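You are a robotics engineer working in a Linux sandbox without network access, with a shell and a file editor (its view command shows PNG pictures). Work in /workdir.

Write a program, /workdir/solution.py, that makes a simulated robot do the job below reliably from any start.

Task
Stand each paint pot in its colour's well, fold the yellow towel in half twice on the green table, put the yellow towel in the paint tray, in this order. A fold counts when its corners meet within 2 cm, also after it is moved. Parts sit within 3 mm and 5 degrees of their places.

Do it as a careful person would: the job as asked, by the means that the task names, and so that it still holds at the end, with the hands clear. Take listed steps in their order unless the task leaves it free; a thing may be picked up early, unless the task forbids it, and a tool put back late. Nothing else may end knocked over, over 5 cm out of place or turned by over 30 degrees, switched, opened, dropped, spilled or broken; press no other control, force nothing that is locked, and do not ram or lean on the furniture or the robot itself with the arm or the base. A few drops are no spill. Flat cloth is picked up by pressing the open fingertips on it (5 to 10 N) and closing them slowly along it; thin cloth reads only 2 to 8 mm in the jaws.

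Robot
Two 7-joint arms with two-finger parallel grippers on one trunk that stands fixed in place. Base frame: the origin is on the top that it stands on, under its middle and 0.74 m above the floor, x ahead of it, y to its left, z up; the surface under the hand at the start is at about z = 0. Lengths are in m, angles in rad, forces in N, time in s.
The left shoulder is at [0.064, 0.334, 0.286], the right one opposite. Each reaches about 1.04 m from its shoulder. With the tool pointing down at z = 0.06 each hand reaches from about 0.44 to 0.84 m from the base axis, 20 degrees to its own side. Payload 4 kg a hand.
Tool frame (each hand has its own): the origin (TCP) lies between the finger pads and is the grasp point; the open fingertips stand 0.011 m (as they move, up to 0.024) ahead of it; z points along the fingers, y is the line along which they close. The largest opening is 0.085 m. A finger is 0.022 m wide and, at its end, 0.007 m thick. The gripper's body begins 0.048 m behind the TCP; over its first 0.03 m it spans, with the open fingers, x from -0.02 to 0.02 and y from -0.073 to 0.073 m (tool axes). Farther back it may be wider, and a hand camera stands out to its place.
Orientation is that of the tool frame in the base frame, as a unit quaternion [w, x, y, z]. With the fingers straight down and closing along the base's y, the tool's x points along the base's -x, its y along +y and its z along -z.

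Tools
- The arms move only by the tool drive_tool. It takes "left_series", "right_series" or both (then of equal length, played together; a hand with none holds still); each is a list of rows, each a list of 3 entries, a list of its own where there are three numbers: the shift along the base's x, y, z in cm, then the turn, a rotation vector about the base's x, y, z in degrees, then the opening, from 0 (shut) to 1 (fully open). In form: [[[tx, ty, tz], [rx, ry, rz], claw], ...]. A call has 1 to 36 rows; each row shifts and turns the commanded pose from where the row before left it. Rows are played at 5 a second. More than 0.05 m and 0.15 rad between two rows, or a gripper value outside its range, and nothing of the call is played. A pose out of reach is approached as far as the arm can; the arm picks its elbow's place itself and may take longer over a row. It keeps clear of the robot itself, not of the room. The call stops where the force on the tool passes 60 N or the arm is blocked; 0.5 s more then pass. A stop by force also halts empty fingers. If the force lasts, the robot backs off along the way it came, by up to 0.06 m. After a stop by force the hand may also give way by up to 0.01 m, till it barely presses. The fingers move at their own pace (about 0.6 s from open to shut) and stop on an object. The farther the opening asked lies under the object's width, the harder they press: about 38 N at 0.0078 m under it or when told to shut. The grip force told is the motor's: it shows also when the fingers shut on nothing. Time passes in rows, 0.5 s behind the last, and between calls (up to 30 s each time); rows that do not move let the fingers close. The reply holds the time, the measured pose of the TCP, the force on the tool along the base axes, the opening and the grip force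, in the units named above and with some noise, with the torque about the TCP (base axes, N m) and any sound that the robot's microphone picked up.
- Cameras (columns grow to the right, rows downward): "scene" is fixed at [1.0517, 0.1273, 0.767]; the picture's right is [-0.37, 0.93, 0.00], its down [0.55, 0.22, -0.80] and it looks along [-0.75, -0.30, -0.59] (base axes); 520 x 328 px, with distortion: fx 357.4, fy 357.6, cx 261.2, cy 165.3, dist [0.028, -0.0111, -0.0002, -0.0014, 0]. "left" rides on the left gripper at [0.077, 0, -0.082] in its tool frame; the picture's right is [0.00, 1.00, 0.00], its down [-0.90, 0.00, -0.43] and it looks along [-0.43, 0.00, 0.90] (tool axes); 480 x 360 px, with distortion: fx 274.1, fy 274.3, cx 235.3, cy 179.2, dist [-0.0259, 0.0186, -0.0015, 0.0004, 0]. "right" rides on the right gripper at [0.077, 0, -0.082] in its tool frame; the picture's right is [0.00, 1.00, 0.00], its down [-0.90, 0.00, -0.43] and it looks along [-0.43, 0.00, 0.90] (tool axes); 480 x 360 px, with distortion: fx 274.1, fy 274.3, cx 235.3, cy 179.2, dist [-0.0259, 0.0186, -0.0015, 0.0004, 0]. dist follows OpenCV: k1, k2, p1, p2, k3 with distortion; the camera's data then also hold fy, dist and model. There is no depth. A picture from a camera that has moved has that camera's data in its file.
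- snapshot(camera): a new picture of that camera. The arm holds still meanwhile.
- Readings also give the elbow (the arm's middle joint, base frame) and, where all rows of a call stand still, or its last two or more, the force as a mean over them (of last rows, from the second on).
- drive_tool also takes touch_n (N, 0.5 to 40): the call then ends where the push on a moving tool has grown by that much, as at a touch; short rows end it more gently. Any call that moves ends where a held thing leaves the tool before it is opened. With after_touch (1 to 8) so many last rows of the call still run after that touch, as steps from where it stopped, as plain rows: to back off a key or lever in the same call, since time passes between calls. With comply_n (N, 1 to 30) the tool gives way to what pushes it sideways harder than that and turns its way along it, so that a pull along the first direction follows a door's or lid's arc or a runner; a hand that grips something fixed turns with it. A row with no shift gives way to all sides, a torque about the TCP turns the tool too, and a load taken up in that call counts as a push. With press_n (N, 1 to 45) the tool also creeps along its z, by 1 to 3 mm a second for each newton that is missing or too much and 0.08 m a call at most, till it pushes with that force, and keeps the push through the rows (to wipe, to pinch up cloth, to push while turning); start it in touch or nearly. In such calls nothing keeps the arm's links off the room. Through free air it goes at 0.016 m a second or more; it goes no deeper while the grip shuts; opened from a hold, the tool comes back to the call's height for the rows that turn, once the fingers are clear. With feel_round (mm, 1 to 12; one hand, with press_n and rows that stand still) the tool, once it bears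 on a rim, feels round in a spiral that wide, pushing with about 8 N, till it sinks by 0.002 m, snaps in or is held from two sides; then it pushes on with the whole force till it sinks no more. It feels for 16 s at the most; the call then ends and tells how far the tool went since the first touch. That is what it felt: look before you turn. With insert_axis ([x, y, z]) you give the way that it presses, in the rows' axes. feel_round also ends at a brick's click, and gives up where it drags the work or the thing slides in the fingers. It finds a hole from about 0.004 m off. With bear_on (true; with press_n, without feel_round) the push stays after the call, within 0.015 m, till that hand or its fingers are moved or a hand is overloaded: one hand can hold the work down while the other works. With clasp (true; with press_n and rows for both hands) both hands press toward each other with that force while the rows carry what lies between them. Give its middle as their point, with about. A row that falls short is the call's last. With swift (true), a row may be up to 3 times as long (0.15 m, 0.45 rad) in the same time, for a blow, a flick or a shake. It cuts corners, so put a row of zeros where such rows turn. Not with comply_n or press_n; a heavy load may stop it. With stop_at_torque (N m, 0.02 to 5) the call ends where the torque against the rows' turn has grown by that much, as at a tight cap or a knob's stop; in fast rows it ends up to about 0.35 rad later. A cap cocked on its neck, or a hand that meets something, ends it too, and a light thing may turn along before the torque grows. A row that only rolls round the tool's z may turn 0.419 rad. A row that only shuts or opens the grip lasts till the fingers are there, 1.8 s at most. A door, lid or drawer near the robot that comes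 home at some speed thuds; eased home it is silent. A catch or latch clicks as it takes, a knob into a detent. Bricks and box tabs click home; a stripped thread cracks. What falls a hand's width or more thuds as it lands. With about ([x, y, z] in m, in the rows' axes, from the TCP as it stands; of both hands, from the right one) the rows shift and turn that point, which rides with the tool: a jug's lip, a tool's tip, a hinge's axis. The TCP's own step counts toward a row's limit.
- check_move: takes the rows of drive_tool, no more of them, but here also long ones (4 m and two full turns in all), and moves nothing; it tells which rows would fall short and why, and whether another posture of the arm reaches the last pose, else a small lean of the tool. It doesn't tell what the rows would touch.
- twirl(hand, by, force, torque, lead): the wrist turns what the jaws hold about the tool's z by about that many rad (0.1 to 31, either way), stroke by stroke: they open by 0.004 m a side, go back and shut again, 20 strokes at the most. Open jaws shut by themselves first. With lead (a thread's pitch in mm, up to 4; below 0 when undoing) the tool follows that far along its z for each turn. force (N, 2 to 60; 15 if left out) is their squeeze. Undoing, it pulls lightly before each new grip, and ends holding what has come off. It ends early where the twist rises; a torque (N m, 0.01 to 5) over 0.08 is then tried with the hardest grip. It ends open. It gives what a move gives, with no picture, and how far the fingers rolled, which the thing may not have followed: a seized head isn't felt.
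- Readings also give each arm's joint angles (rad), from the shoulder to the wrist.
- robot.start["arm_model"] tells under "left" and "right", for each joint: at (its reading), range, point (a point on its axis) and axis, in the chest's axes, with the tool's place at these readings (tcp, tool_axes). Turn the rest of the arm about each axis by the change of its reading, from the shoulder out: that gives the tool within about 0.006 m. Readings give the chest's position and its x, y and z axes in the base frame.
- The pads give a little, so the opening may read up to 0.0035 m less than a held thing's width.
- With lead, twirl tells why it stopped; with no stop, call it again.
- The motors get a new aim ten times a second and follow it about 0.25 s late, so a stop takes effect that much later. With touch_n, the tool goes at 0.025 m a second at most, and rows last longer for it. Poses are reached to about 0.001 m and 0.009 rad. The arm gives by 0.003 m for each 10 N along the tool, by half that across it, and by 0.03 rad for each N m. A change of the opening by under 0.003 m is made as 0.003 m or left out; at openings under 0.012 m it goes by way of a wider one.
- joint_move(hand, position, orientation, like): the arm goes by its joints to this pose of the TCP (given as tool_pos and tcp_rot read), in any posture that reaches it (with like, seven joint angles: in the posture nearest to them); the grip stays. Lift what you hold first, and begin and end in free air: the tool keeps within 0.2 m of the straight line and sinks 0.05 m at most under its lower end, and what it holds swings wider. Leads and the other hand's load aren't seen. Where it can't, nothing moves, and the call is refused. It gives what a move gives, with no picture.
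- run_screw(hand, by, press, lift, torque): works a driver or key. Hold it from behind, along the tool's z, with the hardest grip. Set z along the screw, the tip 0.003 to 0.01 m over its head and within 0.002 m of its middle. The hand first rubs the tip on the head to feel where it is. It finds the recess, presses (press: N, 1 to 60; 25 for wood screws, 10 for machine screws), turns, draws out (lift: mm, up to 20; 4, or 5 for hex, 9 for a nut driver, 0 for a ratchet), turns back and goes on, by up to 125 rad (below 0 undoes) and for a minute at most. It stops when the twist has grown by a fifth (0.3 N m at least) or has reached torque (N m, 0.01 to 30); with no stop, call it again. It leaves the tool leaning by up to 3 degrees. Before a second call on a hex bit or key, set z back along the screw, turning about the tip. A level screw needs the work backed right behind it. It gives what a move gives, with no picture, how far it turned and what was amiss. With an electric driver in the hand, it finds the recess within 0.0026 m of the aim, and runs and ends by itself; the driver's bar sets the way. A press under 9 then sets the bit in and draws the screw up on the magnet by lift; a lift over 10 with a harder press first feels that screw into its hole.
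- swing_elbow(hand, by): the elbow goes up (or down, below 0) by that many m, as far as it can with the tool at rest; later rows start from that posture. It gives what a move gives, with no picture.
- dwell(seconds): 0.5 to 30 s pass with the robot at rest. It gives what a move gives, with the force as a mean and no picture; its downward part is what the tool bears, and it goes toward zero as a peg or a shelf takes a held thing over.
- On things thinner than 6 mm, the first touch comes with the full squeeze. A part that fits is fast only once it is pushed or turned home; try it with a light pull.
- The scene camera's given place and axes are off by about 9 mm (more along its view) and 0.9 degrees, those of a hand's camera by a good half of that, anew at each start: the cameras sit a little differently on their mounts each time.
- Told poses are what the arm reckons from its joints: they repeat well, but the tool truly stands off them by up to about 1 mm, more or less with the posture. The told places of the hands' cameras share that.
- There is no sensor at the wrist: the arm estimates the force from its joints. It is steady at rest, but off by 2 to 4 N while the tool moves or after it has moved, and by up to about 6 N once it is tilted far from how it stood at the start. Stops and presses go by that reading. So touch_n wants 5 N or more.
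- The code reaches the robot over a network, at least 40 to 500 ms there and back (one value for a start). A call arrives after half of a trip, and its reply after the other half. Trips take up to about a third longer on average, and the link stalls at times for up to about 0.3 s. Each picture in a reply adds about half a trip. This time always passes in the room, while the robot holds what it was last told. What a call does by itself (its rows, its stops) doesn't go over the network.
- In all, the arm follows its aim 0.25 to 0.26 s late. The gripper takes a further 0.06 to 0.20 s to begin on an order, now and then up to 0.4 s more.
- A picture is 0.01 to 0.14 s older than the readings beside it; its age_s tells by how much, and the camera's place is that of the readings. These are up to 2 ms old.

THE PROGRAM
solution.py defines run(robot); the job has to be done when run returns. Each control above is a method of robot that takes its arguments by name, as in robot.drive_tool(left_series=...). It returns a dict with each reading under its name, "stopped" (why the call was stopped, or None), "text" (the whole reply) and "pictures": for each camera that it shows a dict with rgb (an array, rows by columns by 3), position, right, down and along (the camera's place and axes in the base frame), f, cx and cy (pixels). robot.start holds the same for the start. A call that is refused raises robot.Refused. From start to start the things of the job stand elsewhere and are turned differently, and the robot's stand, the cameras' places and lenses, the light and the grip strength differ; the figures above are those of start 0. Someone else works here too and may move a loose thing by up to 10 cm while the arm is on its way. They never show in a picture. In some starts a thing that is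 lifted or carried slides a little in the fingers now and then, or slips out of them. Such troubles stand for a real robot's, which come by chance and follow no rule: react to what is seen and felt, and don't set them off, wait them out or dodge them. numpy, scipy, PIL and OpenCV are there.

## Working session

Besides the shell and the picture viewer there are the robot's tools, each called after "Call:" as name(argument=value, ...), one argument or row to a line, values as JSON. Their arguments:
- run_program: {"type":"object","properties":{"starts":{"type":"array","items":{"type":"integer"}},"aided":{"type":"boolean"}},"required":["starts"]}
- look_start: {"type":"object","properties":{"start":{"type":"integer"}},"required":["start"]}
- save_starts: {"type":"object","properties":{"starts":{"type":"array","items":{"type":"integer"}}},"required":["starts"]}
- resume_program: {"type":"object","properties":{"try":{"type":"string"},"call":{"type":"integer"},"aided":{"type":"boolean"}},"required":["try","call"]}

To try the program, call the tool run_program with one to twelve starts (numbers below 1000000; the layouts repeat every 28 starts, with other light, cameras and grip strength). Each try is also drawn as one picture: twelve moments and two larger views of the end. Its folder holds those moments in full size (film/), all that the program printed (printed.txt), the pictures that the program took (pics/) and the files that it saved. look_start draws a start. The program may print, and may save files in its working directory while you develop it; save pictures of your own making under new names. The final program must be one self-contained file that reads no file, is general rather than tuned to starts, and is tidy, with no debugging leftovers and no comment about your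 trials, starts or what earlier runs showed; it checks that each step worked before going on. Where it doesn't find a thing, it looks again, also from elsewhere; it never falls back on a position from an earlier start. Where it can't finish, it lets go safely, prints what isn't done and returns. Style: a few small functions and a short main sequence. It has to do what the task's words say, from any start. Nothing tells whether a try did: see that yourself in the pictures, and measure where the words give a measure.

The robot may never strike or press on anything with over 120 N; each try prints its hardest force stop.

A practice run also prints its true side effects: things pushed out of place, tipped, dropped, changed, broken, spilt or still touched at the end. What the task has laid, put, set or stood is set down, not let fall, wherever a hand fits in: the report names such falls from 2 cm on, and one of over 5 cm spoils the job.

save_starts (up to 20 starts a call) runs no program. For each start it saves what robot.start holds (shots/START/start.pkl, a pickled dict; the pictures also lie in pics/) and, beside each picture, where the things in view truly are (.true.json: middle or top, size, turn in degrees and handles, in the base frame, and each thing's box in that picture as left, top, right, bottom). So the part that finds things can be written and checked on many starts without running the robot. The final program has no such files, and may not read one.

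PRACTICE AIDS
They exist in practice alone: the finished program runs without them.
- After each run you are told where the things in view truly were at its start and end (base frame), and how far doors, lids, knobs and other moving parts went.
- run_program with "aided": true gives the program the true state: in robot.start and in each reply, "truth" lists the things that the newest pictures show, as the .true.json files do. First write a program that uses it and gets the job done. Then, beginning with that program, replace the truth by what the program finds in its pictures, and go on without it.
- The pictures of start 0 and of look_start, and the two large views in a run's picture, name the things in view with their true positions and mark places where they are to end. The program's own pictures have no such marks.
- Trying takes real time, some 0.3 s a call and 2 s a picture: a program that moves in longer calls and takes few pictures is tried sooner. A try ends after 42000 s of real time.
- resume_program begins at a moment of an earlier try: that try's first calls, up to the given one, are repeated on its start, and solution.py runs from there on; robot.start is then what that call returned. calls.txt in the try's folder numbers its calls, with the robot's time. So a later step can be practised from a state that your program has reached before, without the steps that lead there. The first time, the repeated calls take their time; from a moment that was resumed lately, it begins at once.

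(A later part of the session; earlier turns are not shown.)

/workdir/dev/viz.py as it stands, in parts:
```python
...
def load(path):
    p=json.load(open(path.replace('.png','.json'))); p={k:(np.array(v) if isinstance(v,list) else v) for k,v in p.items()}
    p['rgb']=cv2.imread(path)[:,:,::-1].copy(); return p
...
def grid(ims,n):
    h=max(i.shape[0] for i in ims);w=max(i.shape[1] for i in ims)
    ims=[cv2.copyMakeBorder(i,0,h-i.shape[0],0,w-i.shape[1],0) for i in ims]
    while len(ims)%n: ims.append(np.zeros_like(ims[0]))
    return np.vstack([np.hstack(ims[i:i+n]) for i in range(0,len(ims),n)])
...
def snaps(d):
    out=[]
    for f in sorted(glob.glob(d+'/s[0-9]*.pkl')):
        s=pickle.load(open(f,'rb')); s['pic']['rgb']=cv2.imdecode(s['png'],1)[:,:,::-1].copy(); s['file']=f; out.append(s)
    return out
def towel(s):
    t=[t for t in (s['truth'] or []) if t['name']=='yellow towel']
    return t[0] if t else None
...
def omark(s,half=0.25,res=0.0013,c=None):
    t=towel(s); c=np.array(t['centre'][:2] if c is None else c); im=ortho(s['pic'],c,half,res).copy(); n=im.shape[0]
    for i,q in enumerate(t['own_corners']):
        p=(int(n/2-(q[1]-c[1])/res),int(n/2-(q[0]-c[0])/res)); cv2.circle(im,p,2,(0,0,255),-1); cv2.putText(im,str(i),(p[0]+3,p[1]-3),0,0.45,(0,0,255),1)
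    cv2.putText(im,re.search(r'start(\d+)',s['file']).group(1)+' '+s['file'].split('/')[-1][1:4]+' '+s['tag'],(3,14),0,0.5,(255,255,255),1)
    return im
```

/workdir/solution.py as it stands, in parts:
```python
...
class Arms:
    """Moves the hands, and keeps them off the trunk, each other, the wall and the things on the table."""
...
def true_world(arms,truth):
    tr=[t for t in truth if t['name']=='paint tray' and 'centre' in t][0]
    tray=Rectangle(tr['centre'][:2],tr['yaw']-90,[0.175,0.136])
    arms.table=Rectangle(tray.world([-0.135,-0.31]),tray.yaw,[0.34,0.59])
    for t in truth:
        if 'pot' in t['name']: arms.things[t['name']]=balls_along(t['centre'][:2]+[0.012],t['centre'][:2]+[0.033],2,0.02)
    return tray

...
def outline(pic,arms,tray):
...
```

```bash
cd /workdir; python3 - <<'E'
import sys; sys.path.insert(0,'dev')
import viz,os
S=[s for n in (43,99,127,211,239,295) for s in viz.snaps(f'runs/009_start{n}') if s['tag'] in('flat','fold2')]
os.chdir('/tmp')
exec(open('/workdir/solution.py').read())
import pickle,json,time
class R: start=pickle.load(open('/workdir/shots/15/start.pkl','rb'))
a=Arms(R); tray=true_world(a,json.load(open('/workdir/shots/15/pics/000_scene.true.json'))['things'])
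for s in S:
    t=time.time(); p=outline(s['pic'],a,tray); print(round(len(p)*4e-6/0.12,3),viz.towel(s)['lies_open'],round(time.time()-t,2))
E
```

```text
0.488 0.48 0.07
0.312 0.31 0.04
0.511 0.54 0.04
0.446 0.45 0.04
0.417 0.41 0.04
0.565 0.57 0.04
0.201 0.32 0.04
0.402 0.41 0.04
0.538 0.55 0.04
0.515 0.53 0.04
0.263 0.27 0.04
```

Call:
run_program(
  starts=[15,43,71,1,29,2,30,24,52,57,9,37],
  aided=true,
)

```text
start 15: the program ran to its end; ended at 393 s after 145 calls; force stops 0; side effects: none; picture: runs/012_start15/film.png
truly, at the start (base frame, m): yellow paint pot middle [0.317, -0.434, 0.024], turned 69.0 degrees; orange paint pot middle [0.144, -0.506, 0.024], turned 111.0 degrees; red paint pot middle [0.34, -0.521, 0.024], turned 62.0 degrees; pink paint pot middle [0.033, -0.429, 0.024], turned -97.0 degrees; purple paint pot middle [0.299, -0.651, 0.024], turned 166.0 degrees; blue paint pot middle [0.36, -0.582, 0.024], turned -98.0 degrees; teal paint pot middle [0.072, -0.574, 0.024], turned -1.0 degrees; green paint pot middle [0.194, -0.614, 0.024], turned 19.0 degrees; black paint pot middle [0.112, -0.651, 0.024], turned 96.0 degrees; yellow towel middle [0.251, -0.197, 0.02], its own corners [[0.212, -0.323, 0.001], [0.312, -0.217, 0.001], [0.255, -0.065, 0.001], [0.129, -0.248, 0.001]], 29% lying open; green table top [0.151, -0.2, 0.0], turned -90.0 degrees; paint tray top [0.286, 0.135, 0.005], turned 90.0 degrees; paint tray middle [0.286, 0.11, 0.013], turned 90.0 degrees; folded orange shirt middle [0.279, -1.07, 0.031], turned 91.0 degrees; folded orange shirt middle [0.276, -1.074, 0.01], turned 89.0 degrees
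truly, at the end (base frame, m): yellow paint pot middle [0.441, -0.68, 0.024], turned 68.0 degrees; orange paint pot middle [0.144, -0.506, 0.024], turned 111.0 degrees; red paint pot middle [0.381, -0.729, 0.024], turned 62.0 degrees; pink paint pot middle [0.033, -0.429, 0.024], turned -97.0 degrees; purple paint pot middle [0.299, -0.651, 0.024], turned 166.0 degrees; blue paint pot middle [0.26, -0.73, 0.024], turned -98.0 degrees; teal paint pot middle [0.072, -0.574, 0.024], turned -1.0 degrees; green paint pot middle [0.194, -0.614, 0.024], turned 19.0 degrees; black paint pot middle [0.112, -0.651, 0.024], turned 96.0 degrees; yellow towel middle [0.255, -0.332, 0.009], its own corners [[0.242, -0.483, 0.006], [0.226, -0.447, 0.004], [0.189, -0.181, 0.005], [0.233, -0.257, 0.001]], 41% lying open; green table top [0.151, -0.2, 0.0], turned -90.0 degrees; paint tray top [0.286, 0.135, 0.005], turned 90.0 degrees
not flat

start 43: the program ran to its end; ended at 321 s after 143 calls; force stops 0; side effects: none; picture: runs/012_start43/film.png
truly, at the start (base frame, m): yellow paint pot middle [0.317, -0.434, 0.024], turned 69.0 degrees; orange paint pot middle [0.144, -0.506, 0.024], turned 111.0 degrees; red paint pot middle [0.34, -0.521, 0.024], turned 62.0 degrees; pink paint pot middle [0.033, -0.429, 0.024], turned -97.0 degrees; purple paint pot middle [0.299, -0.651, 0.024], turned 166.0 degrees; blue paint pot middle [0.36, -0.582, 0.024], turned -98.0 degrees; teal paint pot middle [0.072, -0.574, 0.024], turned -1.0 degrees; green paint pot middle [0.194, -0.614, 0.024], turned 19.0 degrees; black paint pot middle [0.112, -0.651, 0.024], turned 96.0 degrees; yellow towel middle [0.251, -0.197, 0.02], its own corners [[0.212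, -0.323, 0.001], [0.312, -0.217, 0.001], [0.255, -0.065, 0.001], [0.129, -0.248, 0.001]], 29% lying open; green table top [0.151, -0.2, 0.0], turned -90.0 degrees; paint tray top [0.286, 0.135, 0.005], turned 90.0 degrees; paint tray middle [0.286, 0.11, 0.013], turned 90.0 degrees
truly, at the end (base frame, m): yellow paint pot middle [0.442, -0.68, 0.024], turned 68.0 degrees; orange paint pot middle [0.144, -0.506, 0.024], turned 111.0 degrees; red paint pot middle [0.381, -0.73, 0.024], turned 63.0 degrees; pink paint pot middle [0.033, -0.429, 0.024], turned -97.0 degrees; purple paint pot middle [0.299, -0.651, 0.024], turned 166.0 degrees; blue paint pot middle [0.264, -0.729, 0.024], turned -99.0 degrees; teal paint pot middle [0.072, -0.574, 0.024], turned -1.0 degrees; green paint pot middle [0.194, -0.614, 0.024], turned 19.0 degrees; black paint pot middle [0.112, -0.651, 0.024], turned 96.0 degrees; yellow towel middle [0.293, -0.313, 0.014], its own corners [[0.285, -0.492, 0.015], [0.231, -0.176, 0.003], [0.28, -0.21, 0.001], [0.34, -0.316, 0.022]], 29% lying open; green table top [0.151, -0.2, 0.0], turned -90.0 degrees; paint tray top [0.286, 0.135, 0.005], turned 90.0 degrees
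not flat

start 71: the program ran to its end; ended at 401 s after 150 calls; force stops 0; side effects: none; picture: runs/012_start71/film.png
truly, at the start (base frame, m): yellow paint pot middle [0.317, -0.434, 0.024], turned 69.0 degrees; orange paint pot middle [0.144, -0.506, 0.024], turned 111.0 degrees; red paint pot middle [0.34, -0.521, 0.024], turned 62.0 degrees; pink paint pot middle [0.033, -0.429, 0.024], turned -97.0 degrees; purple paint pot middle [0.299, -0.651, 0.024], turned 166.0 degrees; blue paint pot middle [0.36, -0.582, 0.024], turned -98.0 degrees; teal paint pot middle [0.072, -0.574, 0.024], turned -1.0 degrees; green paint pot middle [0.194, -0.614, 0.024], turned 19.0 degrees; black paint pot middle [0.112, -0.651, 0.024], turned 96.0 degrees; yellow towel middle [0.251, -0.197, 0.02], its own corners [[0.212, -0.323, 0.001], [0.312, -0.217, 0.001], [0.255, -0.065, 0.001], [0.129, -0.248, 0.001]], 29% lying open; green table top [0.151, -0.2, 0.0], turned -90.0 degrees; paint tray top [0.286, 0.135, 0.005], turned 90.0 degrees; paint tray middle [0.286, 0.11, 0.013], turned 90.0 degrees
truly, at the end (base frame, m): yellow paint pot middle [0.442, -0.68, 0.024], turned 68.0 degrees; orange paint pot middle [0.144, -0.506, 0.024], turned 111.0 degrees; red paint pot middle [0.381, -0.73, 0.024], turned 63.0 degrees; pink paint pot middle [0.033, -0.429, 0.024], turned -97.0 degrees; purple paint pot middle [0.299, -0.651, 0.024], turned 166.0 degrees; blue paint pot middle [0.261, -0.731, 0.024], turned -98.0 degrees; teal paint pot middle [0.072, -0.574, 0.024], turned -1.0 degrees; green paint pot middle [0.194, -0.614, 0.024], turned 19.0 degrees; black paint pot middle [0.112, -0.651, 0.024], turned 96.0 degrees; yellow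 towel middle [0.256, -0.279, 0.007], its own corners [[0.431, -0.427, 0.005], [0.335, -0.185, 0.001], [0.225, -0.174, 0.004], [0.234, -0.464, 0.008]], 60% lying open; green table top [0.151, -0.2, 0.0], turned -90.0 degrees; paint tray top [0.286, 0.135, 0.005], turned 90.0 degrees
not flat

start 1: the program ran to its end; ended at 152 s after 64 calls; force stops 0; side effects: none; picture: runs/012_start1/film.png
truly, at the start (base frame, m): yellow paint pot middle [0.449, -0.435, 0.024], turned -30.0 degrees; orange paint pot middle [0.24, -0.523, 0.024], turned 116.0 degrees; red paint pot middle [0.236, -0.662, 0.024], turned 3.0 degrees; pink paint pot middle [0.328, -0.601, 0.024], turned 136.0 degrees; purple paint pot middle [0.445, -0.72, 0.024], turned -179.0 degrees; blue paint pot middle [0.256, -0.385, 0.024], turned 142.0 degrees; teal paint pot middle [0.12, -0.574, 0.024], turned -56.0 degrees; green paint pot middle [0.351, -0.737, 0.024], turned 108.0 degrees; black paint pot middle [0.165, -0.727, 0.024], turned -89.0 degrees; yellow towel middle [0.243, -0.219, 0.021], its own corners [[0.277, -0.342, 0.001], [0.295, -0.209, 0.001], [0.166, -0.125, 0.001], [0.218, -0.331, 0.001]], 26% lying open; paint tray top [0.286, 0.135, 0.005], turned 90.0 degrees; folded orange shirt middle [0.279, -1.07, 0.031], turned 91.0 degrees; folded orange shirt middle [0.276, -1.074, 0.01], turned 89.0 degrees; paint tray middle [0.286, 0.11, 0.013], turned 90.0 degrees
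truly, at the end (base frame, m): yellow paint pot middle [0.261, -0.73, 0.024], turned -31.0 degrees; orange paint pot middle [0.226, -0.588, 0.017], turned 135.0 degrees; red paint pot middle [0.236, -0.662, 0.024], turned 3.0 degrees; pink paint pot middle [0.382, -0.68, 0.024], turned 136.0 degrees; purple paint pot middle [0.448, -0.733, 0.024], turned -179.0 degrees; blue paint pot middle [0.439, -0.679, 0.024], turned 129.0 degrees; teal paint pot middle [0.12, -0.574, 0.024], turned -56.0 degrees; green paint pot middle [0.351, -0.737, 0.024], turned 108.0 degrees; black paint pot middle [0.165, -0.727, 0.024], turned -89.0 degrees; yellow towel middle [0.25, -0.268, 0.004], its own corners [[0.251, -0.423, 0.002], [0.293, -0.146, 0.004], [0.405, -0.113, 0.001], [0.302, -0.479, 0.004]], 59% lying open; green table top [0.151, -0.2, 0.0], turned -90.0 degrees; paint tray top [0.286, 0.135, 0.005], turned 90.0 degrees
no pair

start 29: the program ran to its end; ended at 334 s after 128 calls; force stops 0; side effects: none; picture: runs/012_start29/film.png
truly, at the start (base frame, m): yellow paint pot middle [0.449, -0.435, 0.024], turned -30.0 degrees; orange paint pot middle [0.24, -0.523, 0.024], turned 116.0 degrees; red paint pot middle [0.236, -0.661, 0.024], turned 3.0 degrees; pink paint pot middle [0.328, -0.601, 0.024], turned 136.0 degrees; purple paint pot middle [0.446, -0.72, 0.024], turned -179.0 degrees; blue paint pot middle [0.256, -0.385, 0.024], turned 142.0 degrees; teal paint pot middle [0.12, -0.574, 0.024], turned -56.0 degrees; green paint pot middle [0.351, -0.737, 0.024], turned 108.0 degrees; black paint pot middle [0.165, -0.727, 0.024], turned -89.0 degrees; yellow towel middle [0.243, -0.219, 0.021], its own corners [[0.277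, -0.342, 0.001], [0.295, -0.209, 0.001], [0.166, -0.125, 0.001], [0.218, -0.331, 0.001]], 26% lying open; paint tray top [0.286, 0.135, 0.005], turned 90.0 degrees; paint tray middle [0.286, 0.11, 0.013], turned 90.0 degrees; folded orange shirt middle [0.279, -1.07, 0.031], turned 91.0 degrees; folded orange shirt middle [0.276, -1.074, 0.01], turned 89.0 degrees
truly, at the end (base frame, m): yellow paint pot middle [0.261, -0.73, 0.024], turned -30.0 degrees; orange paint pot middle [0.322, -0.68, 0.024], turned 116.0 degrees; red paint pot middle [0.236, -0.661, 0.024], turned 3.0 degrees; pink paint pot middle [0.381, -0.679, 0.024], turned 136.0 degrees; purple paint pot middle [0.449, -0.731, 0.024], turned -177.0 degrees; blue paint pot middle [0.444, -0.685, 0.024], turned 144.0 degrees; teal paint pot middle [0.12, -0.574, 0.024], turned -56.0 degrees; green paint pot middle [0.351, -0.737, 0.024], turned 108.0 degrees; black paint pot middle [0.165, -0.727, 0.024], turned -89.0 degrees; yellow towel middle [0.229, -0.348, 0.012], its own corners [[0.207, -0.134, 0.001], [0.222, -0.49, 0.001], [0.358, -0.425, 0.057], [0.26, -0.397, 0.003]], 29% lying open; green table top [0.151, -0.2, 0.0], turned -90.0 degrees; paint tray top [0.286, 0.135, 0.005], turned 90.0 degrees
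not flat

start 2: the program ran to its end; ended at 264 s after 105 calls; force stops 0; side effects: none; picture: runs/012_start2/film.png
truly, at the start (base frame, m): yellow paint pot middle [0.399, -0.194, 0.024], turned -98.0 degrees; orange paint pot middle [0.343, -0.354, 0.024], turned -127.0 degrees; red paint pot middle [0.205, 0.041, 0.024], turned 32.0 degrees; pink paint pot middle [0.067, -0.205, 0.024], turned 121.0 degrees; purple paint pot middle [0.273, -0.142, 0.024], turned 60.0 degrees; blue paint pot middle [0.138, 0.034, 0.024], turned -170.0 degrees; teal paint pot middle [0.435, -0.259, 0.024], turned 132.0 degrees; green paint pot middle [0.153, -0.227, 0.024], turned 94.0 degrees; black paint pot middle [0.077, -0.124, 0.024], turned -140.0 degrees; yellow towel middle [0.322, 0.134, 0.021], its own corners [[0.27, 0.015, 0.001], [0.369, 0.112, 0.001], [0.316, 0.27, 0.001], [0.267, 0.038, 0.001]], 25% lying open; green table top [0.151, 0.2, 0.0], turned -90.0 degrees; paint tray top [0.286, 0.535, 0.005], turned 90.0 degrees; paint tray middle [0.286, 0.51, 0.013], turned 90.0 degrees
truly, at the end (base frame, m): yellow paint pot middle [0.441, -0.375, 0.024], turned -100.0 degrees; orange paint pot middle [0.343, -0.354, 0.024], turned -127.0 degrees; red paint pot middle [0.264, -0.369, 0.024], turned 30.0 degrees; pink paint pot middle [0.067, -0.205, 0.024], turned 121.0 degrees; purple paint pot middle [0.382, -0.32, 0.024], turned 61.0 degrees; blue paint pot middle [0.138, 0.034, 0.024], turned -170.0 degrees; teal paint pot middle [0.435, -0.259, 0.024], turned 132.0 degrees; green paint pot middle [0.442, -0.319, 0.024], turned 64.0 degrees; black paint pot middle [0.077, -0.124, 0.024], turned -140.0 degrees; yellow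 towel middle [0.317, 0.031, 0.012], its own corners [[0.344, -0.028, 0.003], [0.233, -0.094, 0.02], [0.315, 0.107, 0.009], [0.394, 0.153, 0.001]], 43% lying open; green table top [0.151, 0.2, 0.0], turned -90.0 degrees; paint tray top [0.286, 0.535, 0.005], turned 90.0 degrees; folded orange shirt middle [0.279, -0.67, 0.031], turned 91.0 degrees; folded orange shirt middle [0.276, -0.674, 0.01], turned 89.0 degrees
not flat

start 30: the program ran to its end; ended at 402 s after 164 calls; force stops 0; side effects: none; picture: runs/012_start30/film.png
truly, at the start (base frame, m): yellow paint pot middle [0.399, -0.194, 0.024], turned -98.0 degrees; orange paint pot middle [0.343, -0.354, 0.024], turned -127.0 degrees; red paint pot middle [0.205, 0.041, 0.024], turned 32.0 degrees; pink paint pot middle [0.067, -0.205, 0.024], turned 121.0 degrees; purple paint pot middle [0.273, -0.142, 0.024], turned 60.0 degrees; blue paint pot middle [0.138, 0.034, 0.024], turned -170.0 degrees; teal paint pot middle [0.435, -0.259, 0.024], turned 132.0 degrees; green paint pot middle [0.153, -0.227, 0.024], turned 94.0 degrees; black paint pot middle [0.077, -0.124, 0.024], turned -140.0 degrees; yellow towel middle [0.322, 0.134, 0.021], its own corners [[0.27, 0.015, 0.001], [0.369, 0.112, 0.001], [0.316, 0.27, 0.001], [0.267, 0.038, 0.001]], 25% lying open; green table top [0.151, 0.2, 0.0], turned -90.0 degrees; paint tray top [0.286, 0.535, 0.005], turned 90.0 degrees; paint tray middle [0.286, 0.51, 0.013], turned 90.0 degrees
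truly, at the end (base frame, m): yellow paint pot middle [0.441, -0.377, 0.024], turned -100.0 degrees; orange paint pot middle [0.343, -0.354, 0.024], turned -127.0 degrees; red paint pot middle [0.258, -0.372, 0.024], turned 29.0 degrees; pink paint pot middle [0.067, -0.205, 0.024], turned 121.0 degrees; purple paint pot middle [0.381, -0.319, 0.024], turned 61.0 degrees; blue paint pot middle [0.138, 0.034, 0.024], turned -170.0 degrees; teal paint pot middle [0.435, -0.259, 0.024], turned 132.0 degrees; green paint pot middle [0.441, -0.321, 0.024], turned 64.0 degrees; black paint pot middle [0.077, -0.124, 0.024], turned -140.0 degrees; yellow towel middle [0.393, -0.059, 0.008], its own corners [[0.486, -0.006, 0.001], [0.437, 0.04, 0.003], [0.459, 0.044, 0.013], [0.458, 0.015, 0.001]], 27% lying open; paint tray top [0.286, 0.535, 0.005], turned 90.0 degrees; folded orange shirt middle [0.279, -0.67, 0.031], turned 91.0 degrees; folded orange shirt middle [0.276, -0.674, 0.01], turned 89.0 degrees; paint tray middle [0.286, 0.51, 0.013], turned 90.0 degrees

start 24: the program ran to its end; ended at 597 s after 220 calls; force stops 0; side effects: none; picture: runs/012_start24/film.png
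truly, at the start (base frame, m): yellow paint pot middle [0.082, -0.035, 0.024], turned -12.0 degrees; orange paint pot middle [0.159, -0.208, 0.024], turned 170.0 degrees; red paint pot middle [0.17, -0.108, 0.024], turned -161.0 degrees; pink paint pot middle [0.107, -0.136, 0.024], turned 37.0 degrees; purple paint pot middle [0.331, -0.345, 0.024], turned -150.0 degrees; blue paint pot middle [0.017, -0.126, 0.024], turned -130.0 degrees; teal paint pot middle [0.35, -0.235, 0.024], turned -105.0 degrees; green paint pot middle [0.141, -0.303, 0.024], turned -115.0 degrees; black paint pot middle [0.254, -0.042, 0.024], turned 83.0 degrees; yellow towel middle [0.215, 0.22, 0.021], its own corners [[0.182, 0.098, 0.001], [0.265, 0.205, 0.001], [0.209, 0.343, 0.001], [0.174, 0.138, 0.003]], 24% lying open; green table top [0.151, 0.2, 0.0], turned -90.0 degrees; paint tray top [0.286, 0.535, 0.005], turned 90.0 degrees; paint tray middle [0.286, 0.51, 0.013], turned 90.0 degrees
truly, at the end (base frame, m): yellow paint pot middle [0.082, -0.035, 0.024], turned -12.0 degrees; orange paint pot middle [0.442, -0.316, 0.024], turned 153.0 degrees; red paint pot middle [0.261, -0.371, 0.024], turned -175.0 degrees; pink paint pot middle [0.107, -0.136, 0.024], turned 37.0 degrees; purple paint pot middle [0.331, -0.345, 0.024], turned -150.0 degrees; blue paint pot middle [0.017, -0.126, 0.024], turned -130.0 degrees; teal paint pot middle [0.38, -0.321, 0.024], turned -105.0 degrees; green paint pot middle [0.141, -0.303, 0.024], turned -115.0 degrees; black paint pot middle [0.441, -0.371, 0.024], turned 82.0 degrees; yellow towel middle [0.318, -0.092, 0.019], its own corners [[0.303, -0.058, 0.001], [0.347, -0.149, 0.032], [0.259, -0.206, 0.012], [0.358, -0.164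, 0.014]], 21% lying open; green table top [0.151, 0.2, 0.0], turned -90.0 degrees; paint tray top [0.286, 0.535, 0.005], turned 90.0 degrees; folded orange shirt middle [0.279, -0.67, 0.031], turned 91.0 degrees; folded orange shirt middle [0.276, -0.674, 0.01], turned 89.0 degrees
not flat

start 52: the program ran to its end; ended at 362 s after 165 calls; force stops 0; side effects: none; picture: runs/012_start52/film.png
truly, at the start (base frame, m): yellow paint pot middle [0.082, -0.035, 0.024], turned -12.0 degrees; orange paint pot middle [0.159, -0.208, 0.024], turned 170.0 degrees; red paint pot middle [0.17, -0.108, 0.024], turned -161.0 degrees; pink paint pot middle [0.107, -0.136, 0.024], turned 37.0 degrees; purple paint pot middle [0.331, -0.345, 0.024], turned -150.0 degrees; blue paint pot middle [0.017, -0.126, 0.024], turned -130.0 degrees; teal paint pot middle [0.35, -0.235, 0.024], turned -105.0 degrees; green paint pot middle [0.141, -0.303, 0.024], turned -115.0 degrees; black paint pot middle [0.254, -0.042, 0.024], turned 83.0 degrees; yellow towel middle [0.215, 0.22, 0.021], its own corners [[0.182, 0.098, 0.001], [0.265, 0.205, 0.001], [0.209, 0.343, 0.001], [0.174, 0.138, 0.003]], 24% lying open; green table top [0.151, 0.2, 0.0], turned -90.0 degrees; paint tray top [0.286, 0.535, 0.005], turned 90.0 degrees; paint tray middle [0.286, 0.51, 0.013], turned 90.0 degrees
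truly, at the end (base frame, m): yellow paint pot middle [0.082, -0.035, 0.024], turned -12.0 degrees; orange paint pot middle [0.441, -0.32, 0.024], turned 155.0 degrees; red paint pot middle [0.262, -0.37, 0.024], turned -175.0 degrees; pink paint pot middle [0.107, -0.136, 0.024], turned 37.0 degrees; purple paint pot middle [0.331, -0.345, 0.024], turned -150.0 degrees; blue paint pot middle [0.017, -0.126, 0.024], turned -130.0 degrees; teal paint pot middle [0.382, -0.32, 0.024], turned -105.0 degrees; green paint pot middle [0.141, -0.303, 0.024], turned -115.0 degrees; black paint pot middle [0.289, -0.199, 0.017], turned 52.0 degrees; yellow towel middle [0.388, 0.045, 0.013], its own corners [[0.433, 0.125, 0.001], [0.403, 0.106, 0.004], [0.495, 0.16, 0.001], [0.347, 0.117, 0.007]], 28% lying open; green table top [0.151, 0.2, 0.0], turned -90.0 degrees; paint tray top [0.286, 0.535, 0.005], turned 90.0 degrees; folded orange shirt middle [0.279, -0.67, 0.031], turned 91.0 degrees; folded orange shirt middle [0.276, -0.674, 0.01], turned 89.0 degrees; paint tray middle [0.286, 0.51, 0.013], turned 90.0 degrees

start 57: the program ran to its end; ended at 362 s after 130 calls; force stops 0; side effects: none; picture: runs/012_start57/film.png
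truly, at the start (base frame, m): yellow paint pot middle [0.449, -0.435, 0.024], turned -30.0 degrees; orange paint pot middle [0.24, -0.523, 0.024], turned 116.0 degrees; red paint pot middle [0.236, -0.662, 0.024], turned 3.0 degrees; pink paint pot middle [0.328, -0.601, 0.024], turned 136.0 degrees; purple paint pot middle [0.445, -0.72, 0.024], turned -179.0 degrees; blue paint pot middle [0.256, -0.385, 0.024], turned 142.0 degrees; teal paint pot middle [0.12, -0.574, 0.024], turned -56.0 degrees; green paint pot middle [0.351, -0.737, 0.024], turned 108.0 degrees; black paint pot middle [0.165, -0.727, 0.024], turned -89.0 degrees; yellow towel middle [0.243, -0.219, 0.021], its own corners [[0.277, -0.342, 0.001], [0.295, -0.209, 0.001], [0.166, -0.125, 0.001], [0.218, -0.331, 0.001]], 26% lying open; green table top [0.151, -0.2, 0.0], turned -90.0 degrees; paint tray top [0.286, 0.135, 0.005], turned 90.0 degrees; paint tray middle [0.286, 0.11, 0.013], turned 90.0 degrees; folded orange shirt middle [0.279, -1.07, 0.031], turned 91.0 degrees; folded orange shirt middle [0.276, -1.074, 0.01], turned 89.0 degrees
truly, at the end (base frame, m): yellow paint pot middle [0.261, -0.73, 0.024], turned -30.0 degrees; orange paint pot middle [0.321, -0.682, 0.024], turned 117.0 degrees; red paint pot middle [0.236, -0.662, 0.024], turned 3.0 degrees; pink paint pot middle [0.382, -0.679, 0.024], turned 136.0 degrees; purple paint pot middle [0.448, -0.733, 0.024], turned -180.0 degrees; blue paint pot middle [0.442, -0.69, 0.024], turned 148.0 degrees; teal paint pot middle [0.12, -0.574, 0.024], turned -56.0 degrees; green paint pot middle [0.351, -0.737, 0.024], turned 108.0 degrees; black paint pot middle [0.165, -0.727, 0.024], turned -89.0 degrees; yellow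 towel middle [0.279, -0.262, 0.005], its own corners [[0.135, -0.446, 0.001], [0.261, -0.213, 0.001], [0.409, -0.161, 0.009], [0.428, -0.427, 0.001]], 70% lying open; green table top [0.151, -0.2, 0.0], turned -90.0 degrees; paint tray top [0.286, 0.135, 0.005], turned 90.0 degrees
no pair

start 9: the program ran to its end; ended at 418 s after 135 calls; force stops 0; side effects: none; picture: runs/012_start9/film.png
truly, at the start (base frame, m): yellow paint pot middle [0.381, -0.569, 0.024], turned 129.0 degrees; orange paint pot middle [0.265, -0.616, 0.024], turned -10.0 degrees; red paint pot middle [0.264, -0.401, 0.024], turned 143.0 degrees; pink paint pot middle [0.137, -0.543, 0.024], turned 122.0 degrees; purple paint pot middle [0.381, -0.733, 0.024], turned -64.0 degrees; blue paint pot middle [0.153, -0.705, 0.024], turned 39.0 degrees; teal paint pot middle [0.364, -0.637, 0.024], turned 113.0 degrees; green paint pot middle [0.148, -0.432, 0.024], turned 10.0 degrees; black paint pot middle [0.027, -0.553, 0.024], turned 95.0 degrees; yellow towel middle [0.204, -0.199, 0.022], its own corners [[0.194, -0.337, 0.001], [0.252, -0.198, 0.001], [0.155, -0.095, 0.001], [0.127, -0.241, 0.001]], 22% lying open; paint tray top [0.286, 0.135, 0.005], turned 90.0 degrees; paint tray middle [0.286, 0.11, 0.013], turned 90.0 degrees
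truly, at the end (base frame, m): yellow paint pot middle [0.443, -0.68, 0.024], turned 128.0 degrees; orange paint pot middle [0.265, -0.616, 0.024], turned -10.0 degrees; red paint pot middle [0.261, -0.731, 0.024], turned 143.0 degrees; pink paint pot middle [0.137, -0.543, 0.024], turned 122.0 degrees; purple paint pot middle [0.381, -0.733, 0.024], turned -64.0 degrees; blue paint pot middle [0.153, -0.705, 0.024], turned 39.0 degrees; teal paint pot middle [0.364, -0.637, 0.024], turned 113.0 degrees; green paint pot middle [0.32, -0.68, 0.024], turned 39.0 degrees; black paint pot middle [0.027, -0.553, 0.024], turned 95.0 degrees; yellow towel middle [0.218, -0.344, 0.014], its own corners [[0.292, -0.527, 0.001], [0.255, -0.305, 0.001], [0.192, -0.14, 0.01], [0.251, -0.44, 0.006]], 26% lying open; green table top [0.151, -0.2, 0.0], turned -90.0 degrees; paint tray top [0.286, 0.135, 0.005], turned 90.0 degrees
not flat

start 37: the program ran to its end; ended at 476 s after 176 calls; force stops 0; side effects: none; picture: runs/012_start37/film.png
truly, at the start (base frame, m): yellow paint pot middle [0.381, -0.569, 0.024], turned 129.0 degrees; orange paint pot middle [0.265, -0.616, 0.024], turned -10.0 degrees; red paint pot middle [0.264, -0.401, 0.024], turned 143.0 degrees; pink paint pot middle [0.137, -0.543, 0.024], turned 122.0 degrees; purple paint pot middle [0.381, -0.733, 0.024], turned -64.0 degrees; blue paint pot middle [0.153, -0.705, 0.024], turned 39.0 degrees; teal paint pot middle [0.364, -0.637, 0.024], turned 113.0 degrees; green paint pot middle [0.148, -0.432, 0.024], turned 10.0 degrees; black paint pot middle [0.027, -0.553, 0.024], turned 95.0 degrees; yellow towel middle [0.204, -0.199, 0.022], its own corners [[0.194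, -0.337, 0.001], [0.252, -0.198, 0.001], [0.155, -0.095, 0.001], [0.127, -0.241, 0.001]], 22% lying open; green table top [0.151, -0.2, 0.0], turned -90.0 degrees; paint tray top [0.286, 0.135, 0.005], turned 90.0 degrees; paint tray middle [0.286, 0.11, 0.013], turned 90.0 degrees
truly, at the end (base frame, m): yellow paint pot middle [0.441, -0.68, 0.024], turned 129.0 degrees; orange paint pot middle [0.265, -0.616, 0.024], turned -10.0 degrees; red paint pot middle [0.261, -0.73, 0.024], turned 143.0 degrees; pink paint pot middle [0.137, -0.543, 0.024], turned 122.0 degrees; purple paint pot middle [0.381, -0.733, 0.024], turned -64.0 degrees; blue paint pot middle [0.153, -0.705, 0.024], turned 39.0 degrees; teal paint pot middle [0.364, -0.637, 0.024], turned 113.0 degrees; green paint pot middle [0.32, -0.68, 0.024], turned 40.0 degrees; black paint pot middle [0.027, -0.553, 0.024], turned 95.0 degrees; yellow towel middle [0.316, 0.109, 0.022], its own corners [[0.436, 0.021, 0.029], [0.363, 0.066, 0.006], [0.249, 0.07, 0.008], [0.451, 0.062, 0.037]], 27% lying open; green table top [0.151, -0.2, 0.0], turned -90.0 degrees; paint tray top [0.286, 0.135, 0.005], turned 90.0 degrees; paint tray middle [0.286, 0.11, 0.013], turned 90.0 degrees
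```

```bash
cd /workdir; for n in 15 43 71 1 29 2 30 24 52 57 9 37; do echo "== $n"; grep -E "^GAP|WIDTH|^SLIP|^APEX|FOLD|CARRY|GIVEUP|TOWEL flat" runs/012_start$n/log.txt | sed -E 's/TOWEL flat.*open ([0-9.]+).*/=>\1\n/; s/GAP (l|r)[a-z]+ [0-9.]+ 0\.0*/\1/; s/stopped in row/r/; s/: the held.*//; s/(APEX .).*/\1/; s/\[\[.*\]\]//' | cut -c1-110 | tr '\n' ' '; echo; done; grep -h ^swing runs/012_start15/log.txt | head -3 | cut -c1-330
```

```text
== 15
l29 r29 WIDTH 0.455 APEX 3 r r26 WIDTH 0.3 =>0.42  l29 r26 WIDTH 0.462 APEX 3 r r29 WIDTH 0.298 =>0.3  l26 r19 WIDTH 0.287 =>0.32  l93 r29 WIDTH 0.44 APEX 1 r16 WIDTH 0.198 =>0.41  GIVEUP not flat 
== 43
l27 r27 WIDTH 0.456 APEX 1 l21 WIDTH 0.327 =>0.76  l24 r r r36 SLIP left hand out of reach, approached as far as the arm can =>0.42  l81 r72 WIDTH 0.426 APEX 1 l15 SLIP r 13 (left hand) =>0.21  l72 r r r3 SLIP empty =>0.29  GIVEUP not flat 
== 71
l3 r19 WIDTH 0.418 APEX 3 r r15 SLIP r 7 (right hand) =>0.2  l78 r33 WIDTH 0.237 =>0.28  l85 r78 WIDTH 0.453 APEX 3 r r22 WIDTH 0.286 =>0.59  l3 r22 WIDTH 0.428 APEX 3 r22 WIDTH 0.263 =>0.6  GIVEUP not flat 
== 1
l84 r8 WIDTH 0.418 APEX 1 l24 WIDTH 0.268 =>0.59  GIVEUP no pair 
== 29
l77 r33 WIDTH 0.374 =>0.24  l84 r24 SLIP r 23 (left hand) =>0.23  l79 r33 WIDTH 0.228 =>0.6  l64 r73 WIDTH 0.392 APEX 1 r r29 WIDTH 0.294 =>0.29  GIVEUP not flat 
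== 2
l72 r76 SLIP r 3 (right hand) =>0.25  l29 r r29 SLIP r 5 (right hand) =>0.26  l32 r24 WIDTH 0.234 SLIP tight =>0.45  l76 r24 SLIP r 3 (left hand) =>0.43  GIVEUP not flat 
== 30
l65 r25 WIDTH 0.309 =>0.73  l l15 r25 SLIP r 11 (left hand) =>0.26  l l25 r75 WIDTH 0.322 =>0.69  l2 r35 WIDTH 0.413 APEX 3 r15 WIDTH 0.334 =>0.86  l32 r25 WIDTH 0.368 FOLD1 0.02 0.65 air 0 err 0.0205  len 0.394 top 0.025 l25 FOLD2 0.55 press 0.0025 spread 0.0475  top 0.036 [0.2055 0.1617] l88 SLIP r 4 (left hand) 
== 24
l84 r24 WIDTH 0.459 APEX 1 l l27 WIDTH 0.296 =>0.6  l49 r11 r24 WIDTH 0.456 APEX 2 l24 WIDTH 0.33 =>0.79  l27 r89 SLIP r 4 (right hand) =>0.55  l19 r19 WIDTH 0.484 SLIP no tension =>0.27  l35 r16 SLIP r 23 (right hand) =>0.22  l l35 r49 WIDTH 0.438 APEX 0 l76 WIDTH 0.459 =>0.24  l76 r43 WIDTH 0.413 APEX 0 l41 SLIP r 34 (left hand) =>0.21  GIVEUP not flat 
== 52
l32 r36 WIDTH 0.37 =>0.35  l28 r84 WIDTH 0.414 APEX 3 r r24 WIDTH 0.305 =>0.82  l2 r2 WIDTH 0.369 FOLD1 0.02 0.5 press 2 err 0.0341  len 0.387 top 0.022 l28 FOLD2 0.55 air 0.0028 spread 0.084  top 0.041 [0.2044 0.1758] l8 CARRY 0 scoop air 0.008 spread 0.084 -> 0.2196  top 0.042 l32 CARRY 1 lengthwise press 0.0032 spread 0.2196 -> 0.145  top 0.056 l l12 l56 SLIP r 4 (left hand) 
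== 57
l32 r32 WIDTH 0.445 APEX 2 l24 WIDTH 0.451 =>0.28  l24 r24 WIDTH 0.451 APEX 1 l l19 SLIP r 15 (left hand) =>0.26  l32 r24 WIDTH 0.465 APEX 1 l19 WIDTH 0.328 =>0.7  GIVEUP no pair 
== 9
l29 r29 WIDTH 0.423 APEX 3 r26 WIDTH 0.237 =>0.2  l7 r38 WIDTH 0.378 =>0.33  l67 r77 WIDTH 0.303 =>0.23  l29 r64 WIDTH 0.412 APEX 3 r r29 WIDTH 0.318 =>0.26  GIVEUP not flat 
== 37
l29 r r25 WIDTH 0.411 APEX 1 l4 WIDTH 0.252 =>0.6  l108 r22 WIDTH 0.461 APEX 2 l25 WIDTH 0.329 =>0.85  l25 r25 WIDTH 0.335 FOLD1 0.035 0.65 press 2 err 0.0418  len 0.387 top 0.028 r86 FOLD2 0.75 press 0.0086 spread 0.0978  top 0.033 [0.2038 0.1877] r36 CARRY 0 lengthwise press 0.0036 spread 0.0978 -> 0.2427  top 0.041 r25 CARRY 1 open air 0.0025 spread 0.2427 -> 0.2023  top 0.043 r r22 CARRY 2 top press 0.0022 spread 0.2023 -> 0.2042  top 0.057 
swing right [ 0.0541 -0.5951  0.613 ] [ 0.1612 -0.5317  0.6411] [0.117, -0.555, 0.6369] 42.5 clock: 42.5
```

```bash
cd /workdir; python3 - <<'E'
import sys; sys.path.insert(0,'dev')
from viz import *
rows=[]
for n in (15,43,71,1,29,2,30,24,52,57,9,37):
    S=[s for s in snaps(f'runs/012_start{n}') if s['tag'] in('heap','flat','triangle','fold1','fold2','carry','tray')][:8]
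    ims=[omark(s,0.26,0.0021) for s in S]; ims+= [np.zeros_like(ims[0])]*(8-len(ims)); rows+=ims
cv2.imwrite('viz/a.png',grid(rows[:48],8)); cv2.imwrite('viz/b.png',grid(rows[48:],8))
E
```

```text
(no output)
```

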